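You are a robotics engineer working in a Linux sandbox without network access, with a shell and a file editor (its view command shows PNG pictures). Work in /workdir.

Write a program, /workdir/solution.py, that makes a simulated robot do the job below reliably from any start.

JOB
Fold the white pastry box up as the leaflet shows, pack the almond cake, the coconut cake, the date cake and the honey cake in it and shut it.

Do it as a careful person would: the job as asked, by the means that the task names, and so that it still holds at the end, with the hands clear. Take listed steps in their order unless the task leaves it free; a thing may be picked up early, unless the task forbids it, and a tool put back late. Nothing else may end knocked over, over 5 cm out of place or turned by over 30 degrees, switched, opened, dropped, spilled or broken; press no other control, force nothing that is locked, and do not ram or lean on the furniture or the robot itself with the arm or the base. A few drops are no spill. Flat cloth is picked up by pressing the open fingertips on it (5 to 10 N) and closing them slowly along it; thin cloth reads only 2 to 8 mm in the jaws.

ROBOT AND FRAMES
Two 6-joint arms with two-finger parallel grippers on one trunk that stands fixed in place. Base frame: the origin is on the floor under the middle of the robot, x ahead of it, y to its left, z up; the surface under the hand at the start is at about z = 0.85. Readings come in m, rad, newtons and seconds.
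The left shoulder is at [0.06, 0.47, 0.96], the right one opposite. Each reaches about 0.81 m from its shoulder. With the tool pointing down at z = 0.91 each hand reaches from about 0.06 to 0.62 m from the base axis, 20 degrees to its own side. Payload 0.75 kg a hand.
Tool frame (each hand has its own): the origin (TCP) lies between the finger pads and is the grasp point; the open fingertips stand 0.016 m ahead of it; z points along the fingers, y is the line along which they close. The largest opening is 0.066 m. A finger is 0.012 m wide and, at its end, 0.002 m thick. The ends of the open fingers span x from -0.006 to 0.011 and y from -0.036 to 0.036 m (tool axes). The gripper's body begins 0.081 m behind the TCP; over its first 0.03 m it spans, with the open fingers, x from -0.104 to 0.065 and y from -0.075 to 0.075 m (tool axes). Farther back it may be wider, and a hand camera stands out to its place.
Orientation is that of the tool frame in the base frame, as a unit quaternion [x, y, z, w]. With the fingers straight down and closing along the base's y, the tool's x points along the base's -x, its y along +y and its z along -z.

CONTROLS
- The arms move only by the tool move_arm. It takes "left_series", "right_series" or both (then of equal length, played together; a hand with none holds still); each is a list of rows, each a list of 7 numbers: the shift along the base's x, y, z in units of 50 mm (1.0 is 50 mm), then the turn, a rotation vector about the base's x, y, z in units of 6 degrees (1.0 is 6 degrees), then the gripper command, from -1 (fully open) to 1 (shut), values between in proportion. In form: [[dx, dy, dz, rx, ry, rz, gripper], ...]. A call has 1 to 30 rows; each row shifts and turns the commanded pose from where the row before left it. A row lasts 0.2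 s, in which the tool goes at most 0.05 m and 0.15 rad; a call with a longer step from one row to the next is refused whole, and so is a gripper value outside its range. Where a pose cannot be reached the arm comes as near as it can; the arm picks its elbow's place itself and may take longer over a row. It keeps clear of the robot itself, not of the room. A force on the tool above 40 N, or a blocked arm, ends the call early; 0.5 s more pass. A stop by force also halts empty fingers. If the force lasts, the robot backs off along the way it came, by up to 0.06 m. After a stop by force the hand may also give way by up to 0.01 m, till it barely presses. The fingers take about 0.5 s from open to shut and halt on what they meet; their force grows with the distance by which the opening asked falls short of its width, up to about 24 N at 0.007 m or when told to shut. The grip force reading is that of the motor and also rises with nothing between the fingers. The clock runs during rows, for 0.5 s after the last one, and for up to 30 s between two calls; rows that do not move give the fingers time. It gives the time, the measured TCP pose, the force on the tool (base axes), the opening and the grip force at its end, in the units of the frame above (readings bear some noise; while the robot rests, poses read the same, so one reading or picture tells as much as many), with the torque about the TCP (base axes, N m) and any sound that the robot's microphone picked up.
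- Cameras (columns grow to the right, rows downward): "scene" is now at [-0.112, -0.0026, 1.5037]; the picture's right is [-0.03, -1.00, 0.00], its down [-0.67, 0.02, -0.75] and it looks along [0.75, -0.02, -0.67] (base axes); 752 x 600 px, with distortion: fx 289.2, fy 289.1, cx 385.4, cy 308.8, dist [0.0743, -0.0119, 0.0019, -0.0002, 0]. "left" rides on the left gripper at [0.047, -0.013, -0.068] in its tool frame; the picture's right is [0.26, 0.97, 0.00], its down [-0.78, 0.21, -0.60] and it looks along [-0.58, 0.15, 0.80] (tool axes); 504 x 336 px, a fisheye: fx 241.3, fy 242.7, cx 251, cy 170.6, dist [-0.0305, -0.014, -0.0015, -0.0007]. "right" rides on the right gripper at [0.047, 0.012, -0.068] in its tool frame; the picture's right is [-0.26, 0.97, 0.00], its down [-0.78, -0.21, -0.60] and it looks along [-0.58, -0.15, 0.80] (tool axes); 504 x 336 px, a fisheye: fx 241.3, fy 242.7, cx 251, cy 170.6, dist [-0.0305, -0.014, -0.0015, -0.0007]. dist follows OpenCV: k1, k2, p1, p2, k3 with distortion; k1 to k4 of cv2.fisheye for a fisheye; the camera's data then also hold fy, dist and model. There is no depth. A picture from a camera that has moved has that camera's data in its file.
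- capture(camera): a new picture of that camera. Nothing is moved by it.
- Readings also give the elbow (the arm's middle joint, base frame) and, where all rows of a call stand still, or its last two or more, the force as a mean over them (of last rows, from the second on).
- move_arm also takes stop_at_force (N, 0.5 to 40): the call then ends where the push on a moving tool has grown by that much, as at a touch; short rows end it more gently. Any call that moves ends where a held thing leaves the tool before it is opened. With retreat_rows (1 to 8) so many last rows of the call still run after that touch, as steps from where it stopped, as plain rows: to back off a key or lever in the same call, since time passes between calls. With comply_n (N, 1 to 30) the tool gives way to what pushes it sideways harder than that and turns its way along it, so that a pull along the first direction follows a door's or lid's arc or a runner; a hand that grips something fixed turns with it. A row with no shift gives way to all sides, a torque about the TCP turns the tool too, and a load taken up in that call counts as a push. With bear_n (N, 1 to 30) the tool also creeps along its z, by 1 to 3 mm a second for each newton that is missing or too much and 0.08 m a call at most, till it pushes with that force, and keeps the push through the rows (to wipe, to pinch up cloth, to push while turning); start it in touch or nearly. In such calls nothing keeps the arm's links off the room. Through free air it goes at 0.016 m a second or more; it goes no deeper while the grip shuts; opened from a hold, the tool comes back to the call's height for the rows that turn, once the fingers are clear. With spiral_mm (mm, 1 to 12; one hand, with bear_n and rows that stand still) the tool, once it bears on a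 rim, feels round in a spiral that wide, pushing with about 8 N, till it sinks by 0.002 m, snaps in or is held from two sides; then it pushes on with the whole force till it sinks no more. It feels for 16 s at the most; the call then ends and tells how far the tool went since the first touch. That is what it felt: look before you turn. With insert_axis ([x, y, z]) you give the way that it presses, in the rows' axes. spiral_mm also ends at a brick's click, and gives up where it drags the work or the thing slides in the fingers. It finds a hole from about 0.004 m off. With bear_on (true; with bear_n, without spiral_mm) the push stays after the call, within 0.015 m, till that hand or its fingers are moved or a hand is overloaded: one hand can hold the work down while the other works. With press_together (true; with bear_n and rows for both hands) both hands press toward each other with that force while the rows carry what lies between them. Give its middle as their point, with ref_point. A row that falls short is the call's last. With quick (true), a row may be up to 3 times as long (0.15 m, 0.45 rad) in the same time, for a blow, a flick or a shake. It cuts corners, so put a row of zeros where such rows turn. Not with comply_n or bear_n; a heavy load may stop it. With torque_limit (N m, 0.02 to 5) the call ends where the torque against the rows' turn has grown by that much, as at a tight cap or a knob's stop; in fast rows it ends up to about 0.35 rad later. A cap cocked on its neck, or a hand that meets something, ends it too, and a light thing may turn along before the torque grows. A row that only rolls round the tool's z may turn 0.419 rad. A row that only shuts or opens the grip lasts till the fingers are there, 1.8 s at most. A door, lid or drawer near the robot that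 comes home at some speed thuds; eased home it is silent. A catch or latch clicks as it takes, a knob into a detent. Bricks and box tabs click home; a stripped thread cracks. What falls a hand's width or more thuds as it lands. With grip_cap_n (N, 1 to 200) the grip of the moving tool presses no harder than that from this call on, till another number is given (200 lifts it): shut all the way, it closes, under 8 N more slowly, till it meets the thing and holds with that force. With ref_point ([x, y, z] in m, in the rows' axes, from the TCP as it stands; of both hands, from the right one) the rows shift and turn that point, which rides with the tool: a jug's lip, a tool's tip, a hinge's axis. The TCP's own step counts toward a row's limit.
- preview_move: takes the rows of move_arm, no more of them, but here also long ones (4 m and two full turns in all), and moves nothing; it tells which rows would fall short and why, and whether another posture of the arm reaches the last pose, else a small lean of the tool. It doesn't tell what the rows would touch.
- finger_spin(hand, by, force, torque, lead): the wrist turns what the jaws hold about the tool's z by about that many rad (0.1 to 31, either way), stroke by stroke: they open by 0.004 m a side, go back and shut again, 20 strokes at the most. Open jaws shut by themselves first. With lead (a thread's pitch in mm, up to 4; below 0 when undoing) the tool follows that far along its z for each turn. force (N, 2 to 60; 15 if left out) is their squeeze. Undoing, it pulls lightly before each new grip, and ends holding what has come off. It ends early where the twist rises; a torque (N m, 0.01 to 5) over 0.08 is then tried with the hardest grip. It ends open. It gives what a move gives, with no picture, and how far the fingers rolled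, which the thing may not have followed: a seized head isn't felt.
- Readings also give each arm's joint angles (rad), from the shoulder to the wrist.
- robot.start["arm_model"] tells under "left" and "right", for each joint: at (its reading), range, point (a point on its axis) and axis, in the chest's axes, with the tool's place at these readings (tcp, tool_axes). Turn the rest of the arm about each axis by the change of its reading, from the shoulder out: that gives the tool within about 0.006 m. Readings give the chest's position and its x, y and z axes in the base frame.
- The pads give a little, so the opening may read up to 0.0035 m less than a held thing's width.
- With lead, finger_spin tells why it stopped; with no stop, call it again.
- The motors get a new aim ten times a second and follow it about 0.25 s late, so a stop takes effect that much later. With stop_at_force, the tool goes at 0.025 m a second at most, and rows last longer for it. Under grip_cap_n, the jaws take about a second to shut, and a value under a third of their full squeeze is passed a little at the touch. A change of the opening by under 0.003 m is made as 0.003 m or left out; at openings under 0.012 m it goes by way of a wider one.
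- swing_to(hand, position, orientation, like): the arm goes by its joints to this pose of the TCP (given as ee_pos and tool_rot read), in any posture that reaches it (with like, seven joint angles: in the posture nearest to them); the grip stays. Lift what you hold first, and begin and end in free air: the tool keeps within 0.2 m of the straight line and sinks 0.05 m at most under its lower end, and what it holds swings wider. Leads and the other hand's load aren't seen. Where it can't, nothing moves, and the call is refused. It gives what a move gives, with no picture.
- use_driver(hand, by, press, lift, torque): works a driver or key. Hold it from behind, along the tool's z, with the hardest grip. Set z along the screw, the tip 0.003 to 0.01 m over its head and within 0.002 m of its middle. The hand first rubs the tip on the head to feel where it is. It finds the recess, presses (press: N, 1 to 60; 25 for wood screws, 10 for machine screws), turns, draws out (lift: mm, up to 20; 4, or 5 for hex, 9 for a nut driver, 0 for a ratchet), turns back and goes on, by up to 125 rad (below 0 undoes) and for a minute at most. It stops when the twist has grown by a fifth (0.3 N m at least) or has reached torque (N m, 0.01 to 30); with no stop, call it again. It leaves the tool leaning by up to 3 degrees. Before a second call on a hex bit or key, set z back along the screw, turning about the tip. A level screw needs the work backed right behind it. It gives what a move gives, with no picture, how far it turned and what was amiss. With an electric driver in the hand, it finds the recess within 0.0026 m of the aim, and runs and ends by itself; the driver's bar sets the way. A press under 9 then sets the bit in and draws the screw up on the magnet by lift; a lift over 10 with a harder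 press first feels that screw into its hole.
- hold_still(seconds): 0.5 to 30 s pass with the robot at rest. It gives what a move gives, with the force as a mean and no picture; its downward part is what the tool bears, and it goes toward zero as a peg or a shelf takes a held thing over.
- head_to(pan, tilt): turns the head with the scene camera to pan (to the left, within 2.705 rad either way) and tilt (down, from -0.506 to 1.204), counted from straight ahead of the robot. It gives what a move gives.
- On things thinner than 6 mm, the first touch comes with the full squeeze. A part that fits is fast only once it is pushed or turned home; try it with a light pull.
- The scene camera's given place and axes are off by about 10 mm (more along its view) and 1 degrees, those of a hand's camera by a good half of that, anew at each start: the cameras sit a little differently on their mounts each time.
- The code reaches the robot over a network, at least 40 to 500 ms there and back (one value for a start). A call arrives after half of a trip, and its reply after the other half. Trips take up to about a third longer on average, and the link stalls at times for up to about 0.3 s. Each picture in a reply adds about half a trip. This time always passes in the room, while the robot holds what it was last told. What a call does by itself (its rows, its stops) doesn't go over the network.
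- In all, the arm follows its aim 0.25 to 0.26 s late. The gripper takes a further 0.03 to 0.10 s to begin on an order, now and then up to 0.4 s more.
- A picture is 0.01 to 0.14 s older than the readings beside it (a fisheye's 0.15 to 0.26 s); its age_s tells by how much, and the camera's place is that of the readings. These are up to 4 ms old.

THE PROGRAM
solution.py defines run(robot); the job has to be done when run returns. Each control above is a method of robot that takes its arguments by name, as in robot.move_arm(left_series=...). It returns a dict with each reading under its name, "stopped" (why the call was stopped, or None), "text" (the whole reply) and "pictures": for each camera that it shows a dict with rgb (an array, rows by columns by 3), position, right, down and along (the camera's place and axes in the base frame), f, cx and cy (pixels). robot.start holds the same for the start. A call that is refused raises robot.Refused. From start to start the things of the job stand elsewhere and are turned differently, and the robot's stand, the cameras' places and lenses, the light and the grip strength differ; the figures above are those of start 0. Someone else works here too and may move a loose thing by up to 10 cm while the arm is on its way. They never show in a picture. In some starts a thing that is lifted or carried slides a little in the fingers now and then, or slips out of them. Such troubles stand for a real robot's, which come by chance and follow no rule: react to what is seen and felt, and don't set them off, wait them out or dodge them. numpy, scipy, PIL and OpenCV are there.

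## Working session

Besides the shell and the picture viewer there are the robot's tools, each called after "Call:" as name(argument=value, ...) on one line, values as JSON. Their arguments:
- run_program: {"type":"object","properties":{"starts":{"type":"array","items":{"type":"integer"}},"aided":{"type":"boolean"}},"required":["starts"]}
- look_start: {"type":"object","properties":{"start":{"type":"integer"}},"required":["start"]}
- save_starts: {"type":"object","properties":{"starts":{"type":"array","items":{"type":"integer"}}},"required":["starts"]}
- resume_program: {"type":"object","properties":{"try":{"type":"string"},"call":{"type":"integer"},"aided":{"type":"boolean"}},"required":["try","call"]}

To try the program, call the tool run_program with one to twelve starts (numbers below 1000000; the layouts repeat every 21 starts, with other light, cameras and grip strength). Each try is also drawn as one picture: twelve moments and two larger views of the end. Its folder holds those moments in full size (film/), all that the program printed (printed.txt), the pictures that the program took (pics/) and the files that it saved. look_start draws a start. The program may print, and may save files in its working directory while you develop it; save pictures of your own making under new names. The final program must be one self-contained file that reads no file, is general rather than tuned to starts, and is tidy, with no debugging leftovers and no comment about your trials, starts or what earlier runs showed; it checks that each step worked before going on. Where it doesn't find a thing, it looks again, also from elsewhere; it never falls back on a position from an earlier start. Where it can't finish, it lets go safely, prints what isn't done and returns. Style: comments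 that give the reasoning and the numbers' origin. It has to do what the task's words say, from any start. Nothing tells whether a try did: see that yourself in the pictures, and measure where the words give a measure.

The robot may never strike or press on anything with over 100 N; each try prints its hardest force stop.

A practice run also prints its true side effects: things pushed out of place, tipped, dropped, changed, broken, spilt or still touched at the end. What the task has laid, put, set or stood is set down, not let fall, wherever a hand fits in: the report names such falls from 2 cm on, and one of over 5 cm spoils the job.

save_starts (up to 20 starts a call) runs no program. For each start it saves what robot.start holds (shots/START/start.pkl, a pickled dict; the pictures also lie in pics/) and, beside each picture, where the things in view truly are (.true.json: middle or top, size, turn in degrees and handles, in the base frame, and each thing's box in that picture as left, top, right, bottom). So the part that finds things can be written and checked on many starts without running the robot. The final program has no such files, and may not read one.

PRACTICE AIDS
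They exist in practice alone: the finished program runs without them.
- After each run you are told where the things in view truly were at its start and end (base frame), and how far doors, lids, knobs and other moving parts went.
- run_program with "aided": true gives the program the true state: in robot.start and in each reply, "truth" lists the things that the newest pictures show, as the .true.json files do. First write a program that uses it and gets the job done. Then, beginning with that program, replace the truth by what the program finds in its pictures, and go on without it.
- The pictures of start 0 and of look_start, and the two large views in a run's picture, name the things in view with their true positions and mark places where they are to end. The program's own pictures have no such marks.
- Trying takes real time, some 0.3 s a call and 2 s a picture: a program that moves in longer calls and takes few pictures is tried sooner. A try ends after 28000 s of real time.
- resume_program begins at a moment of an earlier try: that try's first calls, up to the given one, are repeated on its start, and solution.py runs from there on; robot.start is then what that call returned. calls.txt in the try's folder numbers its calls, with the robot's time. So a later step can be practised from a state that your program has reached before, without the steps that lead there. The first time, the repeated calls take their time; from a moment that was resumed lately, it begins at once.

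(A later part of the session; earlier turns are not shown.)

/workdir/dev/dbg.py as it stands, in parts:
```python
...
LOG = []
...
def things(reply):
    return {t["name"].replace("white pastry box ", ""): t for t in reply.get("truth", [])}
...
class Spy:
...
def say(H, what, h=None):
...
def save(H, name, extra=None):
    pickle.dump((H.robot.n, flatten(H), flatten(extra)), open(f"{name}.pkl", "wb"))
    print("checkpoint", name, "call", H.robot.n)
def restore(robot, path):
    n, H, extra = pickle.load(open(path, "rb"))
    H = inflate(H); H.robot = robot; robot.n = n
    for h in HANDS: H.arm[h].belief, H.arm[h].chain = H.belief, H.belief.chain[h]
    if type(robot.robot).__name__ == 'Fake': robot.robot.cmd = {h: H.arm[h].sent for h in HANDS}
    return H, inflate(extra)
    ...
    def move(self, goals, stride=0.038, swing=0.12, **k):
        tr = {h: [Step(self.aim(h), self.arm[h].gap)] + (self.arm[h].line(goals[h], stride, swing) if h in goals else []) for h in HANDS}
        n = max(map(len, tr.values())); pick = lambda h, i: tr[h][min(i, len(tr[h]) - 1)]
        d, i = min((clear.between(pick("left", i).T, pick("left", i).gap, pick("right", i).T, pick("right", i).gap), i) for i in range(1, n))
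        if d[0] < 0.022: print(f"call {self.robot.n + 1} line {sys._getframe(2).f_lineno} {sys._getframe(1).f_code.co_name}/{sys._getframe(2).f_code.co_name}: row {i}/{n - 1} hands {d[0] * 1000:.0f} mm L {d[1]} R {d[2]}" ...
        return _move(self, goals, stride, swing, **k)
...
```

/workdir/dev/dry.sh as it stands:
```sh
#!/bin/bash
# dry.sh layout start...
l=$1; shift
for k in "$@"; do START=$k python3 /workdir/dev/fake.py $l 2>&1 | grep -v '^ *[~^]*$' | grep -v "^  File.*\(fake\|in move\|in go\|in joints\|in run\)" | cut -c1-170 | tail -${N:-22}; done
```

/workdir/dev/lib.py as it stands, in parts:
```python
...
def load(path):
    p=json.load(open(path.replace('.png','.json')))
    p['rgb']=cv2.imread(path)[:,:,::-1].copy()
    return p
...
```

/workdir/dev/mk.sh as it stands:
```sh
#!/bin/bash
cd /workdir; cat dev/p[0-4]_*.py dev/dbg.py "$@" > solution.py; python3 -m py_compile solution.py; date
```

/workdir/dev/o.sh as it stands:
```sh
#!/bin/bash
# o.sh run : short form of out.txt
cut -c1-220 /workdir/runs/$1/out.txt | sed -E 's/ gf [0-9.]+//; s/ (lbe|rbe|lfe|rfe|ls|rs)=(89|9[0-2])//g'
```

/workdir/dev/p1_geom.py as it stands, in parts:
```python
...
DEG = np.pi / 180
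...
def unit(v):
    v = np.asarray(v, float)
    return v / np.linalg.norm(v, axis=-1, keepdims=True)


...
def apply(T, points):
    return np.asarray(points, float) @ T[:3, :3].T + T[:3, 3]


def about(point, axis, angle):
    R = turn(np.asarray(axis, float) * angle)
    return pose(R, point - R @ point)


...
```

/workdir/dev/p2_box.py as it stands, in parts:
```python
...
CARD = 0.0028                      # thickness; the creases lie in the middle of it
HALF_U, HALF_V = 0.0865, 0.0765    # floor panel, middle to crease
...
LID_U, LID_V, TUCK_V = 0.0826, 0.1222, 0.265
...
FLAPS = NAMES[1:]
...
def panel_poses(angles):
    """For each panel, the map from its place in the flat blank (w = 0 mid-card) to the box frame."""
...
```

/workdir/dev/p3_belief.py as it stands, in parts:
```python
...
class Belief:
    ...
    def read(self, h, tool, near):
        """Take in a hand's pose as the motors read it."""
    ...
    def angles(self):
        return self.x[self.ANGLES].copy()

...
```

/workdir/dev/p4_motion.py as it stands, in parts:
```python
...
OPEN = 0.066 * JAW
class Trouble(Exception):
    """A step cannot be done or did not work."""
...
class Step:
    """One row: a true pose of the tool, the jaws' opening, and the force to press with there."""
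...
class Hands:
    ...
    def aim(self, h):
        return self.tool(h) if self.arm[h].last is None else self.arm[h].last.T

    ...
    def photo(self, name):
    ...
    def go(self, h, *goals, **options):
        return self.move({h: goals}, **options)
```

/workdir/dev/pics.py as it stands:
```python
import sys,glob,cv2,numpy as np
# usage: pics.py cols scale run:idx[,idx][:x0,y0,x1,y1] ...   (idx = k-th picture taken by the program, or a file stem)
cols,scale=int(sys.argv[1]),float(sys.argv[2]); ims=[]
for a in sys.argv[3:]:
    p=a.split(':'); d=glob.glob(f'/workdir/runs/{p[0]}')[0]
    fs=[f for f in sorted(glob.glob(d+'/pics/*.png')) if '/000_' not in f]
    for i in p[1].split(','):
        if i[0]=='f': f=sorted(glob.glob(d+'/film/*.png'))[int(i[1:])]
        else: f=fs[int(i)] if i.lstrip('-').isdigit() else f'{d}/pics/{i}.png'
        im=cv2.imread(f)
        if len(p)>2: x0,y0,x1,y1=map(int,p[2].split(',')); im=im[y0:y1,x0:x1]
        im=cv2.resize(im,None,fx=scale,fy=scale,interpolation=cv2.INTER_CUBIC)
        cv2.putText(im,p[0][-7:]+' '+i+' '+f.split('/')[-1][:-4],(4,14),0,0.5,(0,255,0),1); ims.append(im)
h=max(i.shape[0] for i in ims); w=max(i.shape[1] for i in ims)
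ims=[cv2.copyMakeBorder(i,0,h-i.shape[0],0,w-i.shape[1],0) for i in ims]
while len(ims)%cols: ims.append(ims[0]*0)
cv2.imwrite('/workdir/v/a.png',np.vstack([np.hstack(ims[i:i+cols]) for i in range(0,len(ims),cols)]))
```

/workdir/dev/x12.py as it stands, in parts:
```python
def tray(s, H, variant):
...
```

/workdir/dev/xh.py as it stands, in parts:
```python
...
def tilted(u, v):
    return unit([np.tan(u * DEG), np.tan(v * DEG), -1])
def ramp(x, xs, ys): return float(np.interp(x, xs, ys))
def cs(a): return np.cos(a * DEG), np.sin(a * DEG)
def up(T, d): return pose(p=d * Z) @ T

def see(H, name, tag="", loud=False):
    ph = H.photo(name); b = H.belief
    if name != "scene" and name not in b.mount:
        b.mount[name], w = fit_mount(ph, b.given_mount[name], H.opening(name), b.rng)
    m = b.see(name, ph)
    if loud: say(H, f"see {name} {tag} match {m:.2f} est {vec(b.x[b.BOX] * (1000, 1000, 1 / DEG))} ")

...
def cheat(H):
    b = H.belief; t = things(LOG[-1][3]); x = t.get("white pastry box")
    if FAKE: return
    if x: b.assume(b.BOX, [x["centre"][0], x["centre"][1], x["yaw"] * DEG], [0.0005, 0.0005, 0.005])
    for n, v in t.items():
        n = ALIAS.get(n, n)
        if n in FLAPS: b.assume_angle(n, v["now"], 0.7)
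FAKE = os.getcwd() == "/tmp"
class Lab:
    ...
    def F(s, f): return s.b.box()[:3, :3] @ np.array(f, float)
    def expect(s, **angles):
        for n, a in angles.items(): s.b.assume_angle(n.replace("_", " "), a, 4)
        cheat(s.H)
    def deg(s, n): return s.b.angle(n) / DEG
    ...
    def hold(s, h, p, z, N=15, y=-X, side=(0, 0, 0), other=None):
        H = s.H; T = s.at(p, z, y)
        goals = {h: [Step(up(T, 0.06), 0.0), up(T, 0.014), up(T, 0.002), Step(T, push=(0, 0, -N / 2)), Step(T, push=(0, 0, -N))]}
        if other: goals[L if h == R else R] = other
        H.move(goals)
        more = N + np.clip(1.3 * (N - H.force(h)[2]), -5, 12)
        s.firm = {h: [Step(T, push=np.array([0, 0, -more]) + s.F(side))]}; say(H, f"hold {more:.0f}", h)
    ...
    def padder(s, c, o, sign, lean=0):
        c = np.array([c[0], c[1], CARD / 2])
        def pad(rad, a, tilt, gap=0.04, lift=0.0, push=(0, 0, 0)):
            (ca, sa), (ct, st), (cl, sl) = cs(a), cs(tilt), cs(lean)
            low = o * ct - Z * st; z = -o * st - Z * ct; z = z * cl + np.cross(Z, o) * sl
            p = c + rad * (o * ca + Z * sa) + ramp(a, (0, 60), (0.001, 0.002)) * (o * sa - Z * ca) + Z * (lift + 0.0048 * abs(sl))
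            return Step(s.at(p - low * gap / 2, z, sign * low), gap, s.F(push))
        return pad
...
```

View /workdir/v/a.png

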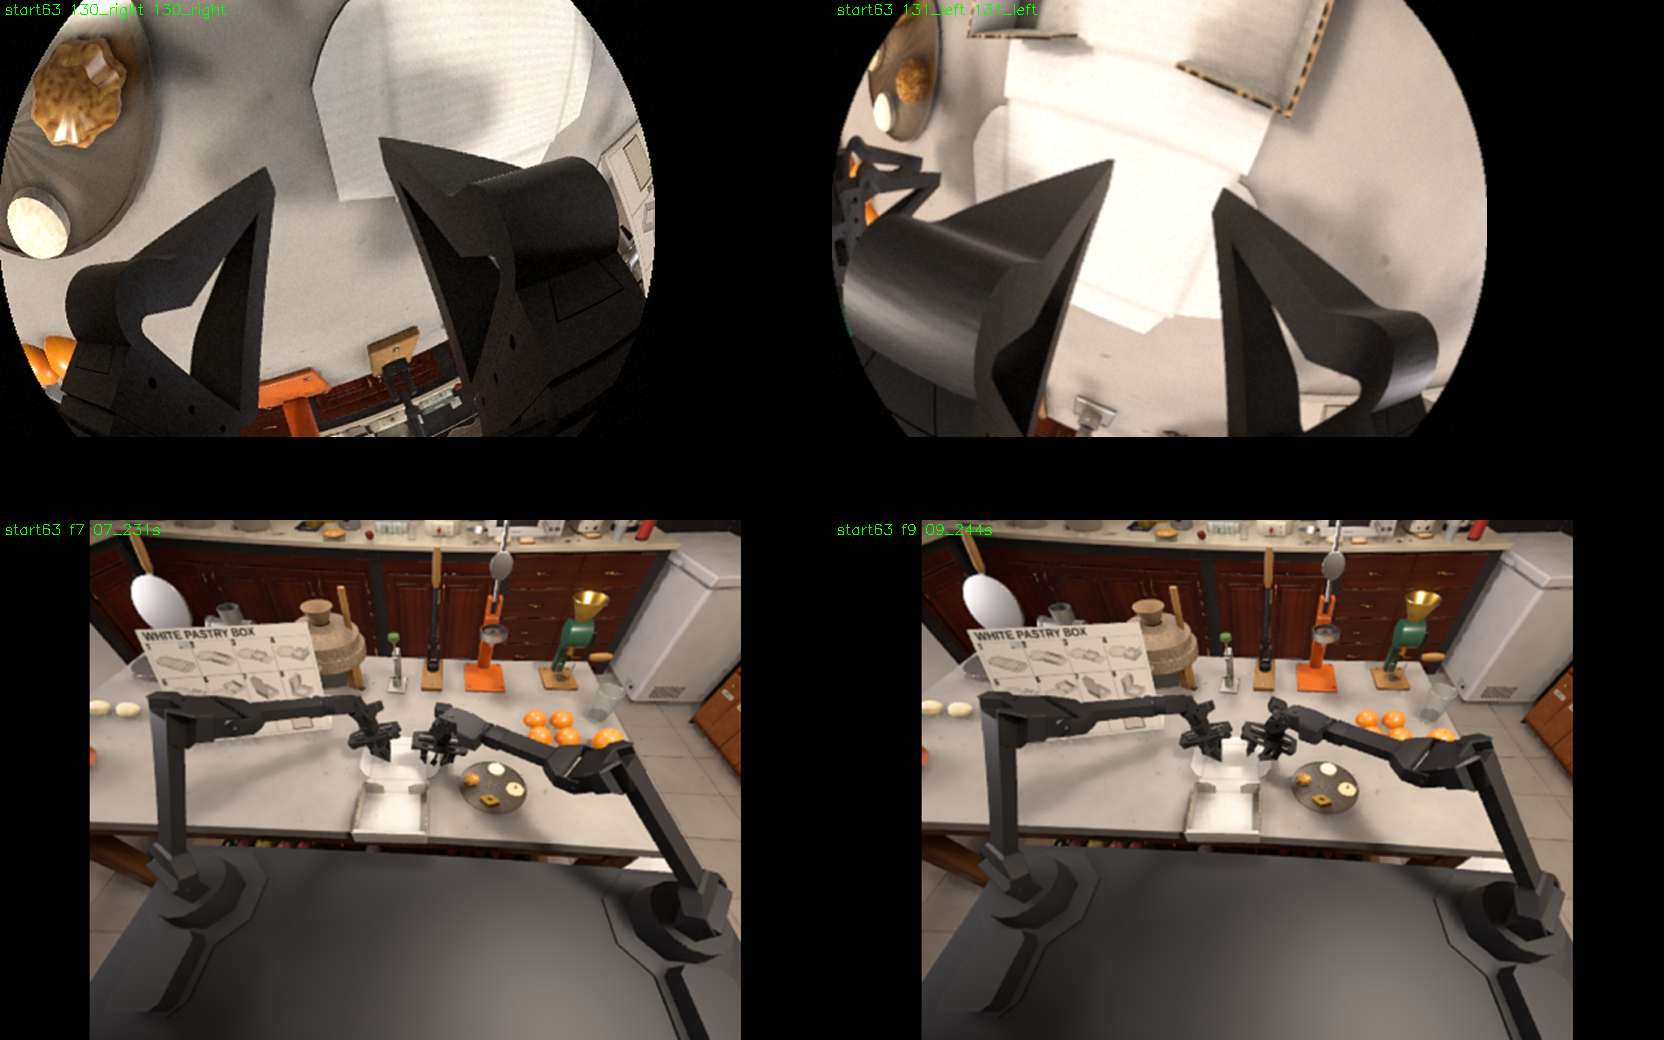

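View /workdir/v/leaf.png

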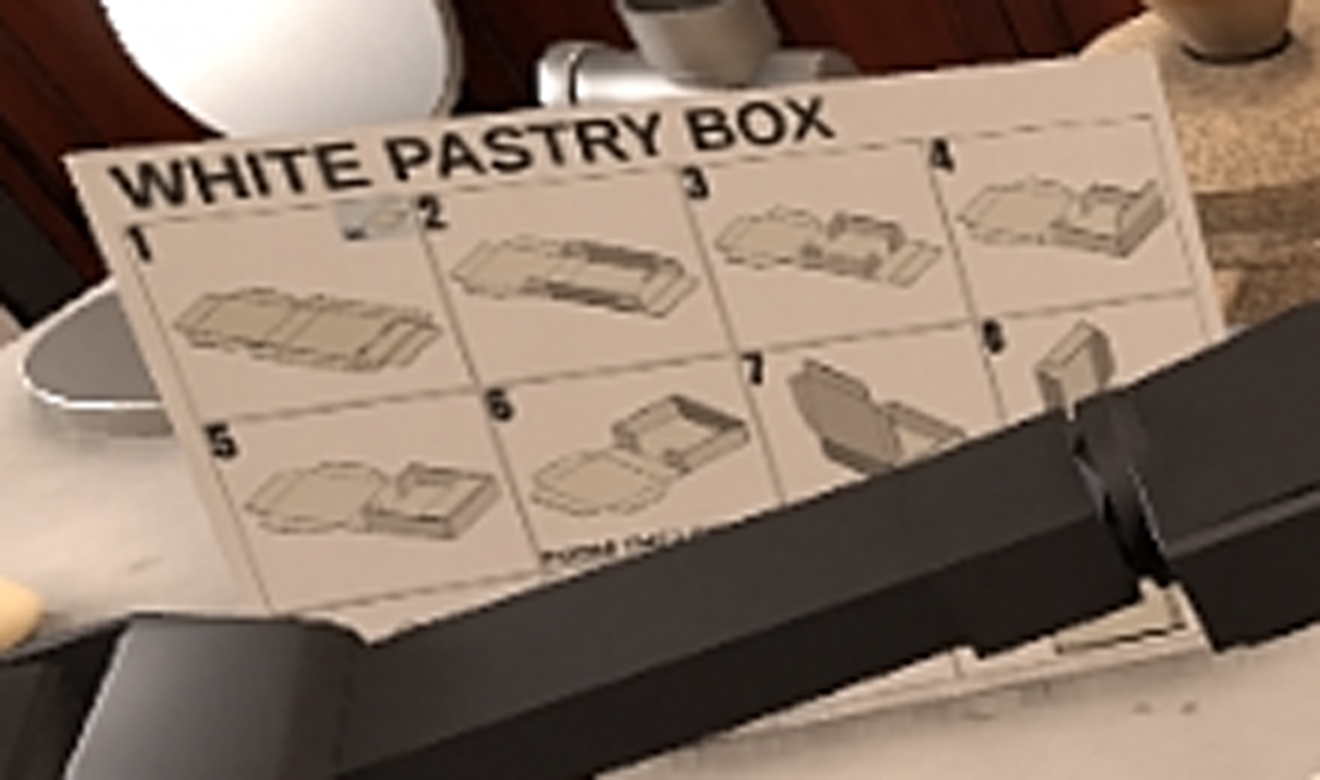

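```bash
cd /workdir && python3 - <<'E'
import json
t=json.load(open('shots/0/pics/000_scene.true.json'))
for th in t['things']:
    print({k:v for k,v in th.items() if k not in('box',)})
print({k:v for k,v in t.items() if k!='things'})
E
```

```text
{'name': 'white pastry box', 'centre': [0.41, 0.189, 0.851], 'size': [0.173, 0.153, 0.003], 'yaw': -94.0, 'tilt': 0, 'foot_top_z': [0.85, 0.853]}
{'name': 'almond cake', 'centre': [0.371, -0.217, 0.864], 'size': [0.046, 0.046, 0.02], 'yaw': -14.0, 'tilt': 0, 'foot_top_z': [0.854, 0.873]}
{'name': 'white pastry box inside', 'top': [0.412, 0.189, 0.853], 'size': [0.146, 0.116], 'yaw': -94.0}
{'name': 'coconut cake', 'centre': [0.443, -0.173, 0.864], 'size': [0.046, 0.046, 0.02], 'yaw': -104.0, 'tilt': 0, 'foot_top_z': [0.854, 0.873]}
{'name': 'date cake', 'centre': [0.327, -0.145, 0.863], 'size': [0.053, 0.036, 0.018], 'yaw': -104.0, 'tilt': 0, 'foot_top_z': [0.854, 0.872]}
{'name': 'honey cake', 'centre': [0.399, -0.101, 0.863], 'size': [0.044, 0.044, 0.019], 'yaw': -14.0, 'tilt': 0, 'foot_top_z': [0.854, 0.873]}
{'name': 'white pastry box right front ear', 'centre': [0.301, 0.088, 0.851], 'handles': [[0.279, 0.094, 0.851]], 'moves': 'turns', 'axis': [0.07, 1.0, 0.0], 'pivot': [0.329, 0.085, 0.851], 'now': -0.0, 'shut_open': [90.0, 0.0]}
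{'name': 'cake salver', 'centre': [0.385, -0.159, 0.853], 'size': [0.186, 0.186, 0.007], 'yaw': -59.0, 'tilt': 0, 'foot_top_z': [0.85, 0.857]}
{'name': 'white pastry box wall top', 'centre': [0.285, 0.198, 0.851], 'moves': 'turns', 'axis': [0.07, 1.0, 0.0], 'pivot': [0.289, 0.198, 0.851], 'now': -0.0, 'shut_open': [90.0, 0.0]}
{'name': 'white pastry box inner wall', 'centre': [0.26, 0.2, 0.851], 'handles': [[0.246, 0.201, 0.851]], 'moves': 'turns', 'axis': [0.07, 1.0, 0.0], 'pivot': [0.282, 0.198, 0.851], 'now': -0.0, 'shut_open': [90.0, 0.0]}
{'name': 'white pastry box front wall', 'centre': [0.311, 0.196, 0.851], 'moves': 'turns', 'axis': [0.07, 1.0, 0.0], 'pivot': [0.334, 0.195, 0.851], 'now': -0.0, 'shut_open': [90.0, 0.0]}
{'name': 'white pastry box right side', 'centre': [0.402, 0.08, 0.851], 'moves': 'turns', 'axis': [-1.0, 0.07, 0.0], 'pivot': [0.404, 0.103, 0.851], 'now': 0.0, 'shut_open': [90.0, 0.0]}
{'name': 'white pastry box left front ear', 'centre': [0.316, 0.305, 0.851], 'handles': [[0.294, 0.298, 0.851]], 'moves': 'turns', 'axis': [0.07, 1.0, 0.0], 'pivot': [0.345, 0.304, 0.851], 'now': -0.0, 'shut_open': [90.0, 0.0]}
{'name': 'white pastry box right back ear', 'centre': [0.5, 0.073, 0.851], 'handles': [[0.52, 0.076, 0.851]], 'moves': 'turns', 'axis': [-0.07, -1.0, 0.0], 'pivot': [0.475, 0.074, 0.851], 'now': 0.0, 'shut_open': [90.0, 0.0]}
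{'name': 'white pastry box left side', 'centre': [0.418, 0.298, 0.851], 'moves': 'turns', 'axis': [1.0, -0.07, 0.0], 'pivot': [0.416, 0.275, 0.851], 'now': 0.0, 'shut_open': [90.0, 0.0]}
{'name': 'white pastry box back wall', 'centre': [0.509, 0.182, 0.851], 'moves': 'turns', 'axis': [-0.07, -1.0, 0.0], 'pivot': [0.486, 0.184, 0.851], 'now': -0.0, 'shut_open': [90.0, 0.0]}
{'time_s': 0.0}
```

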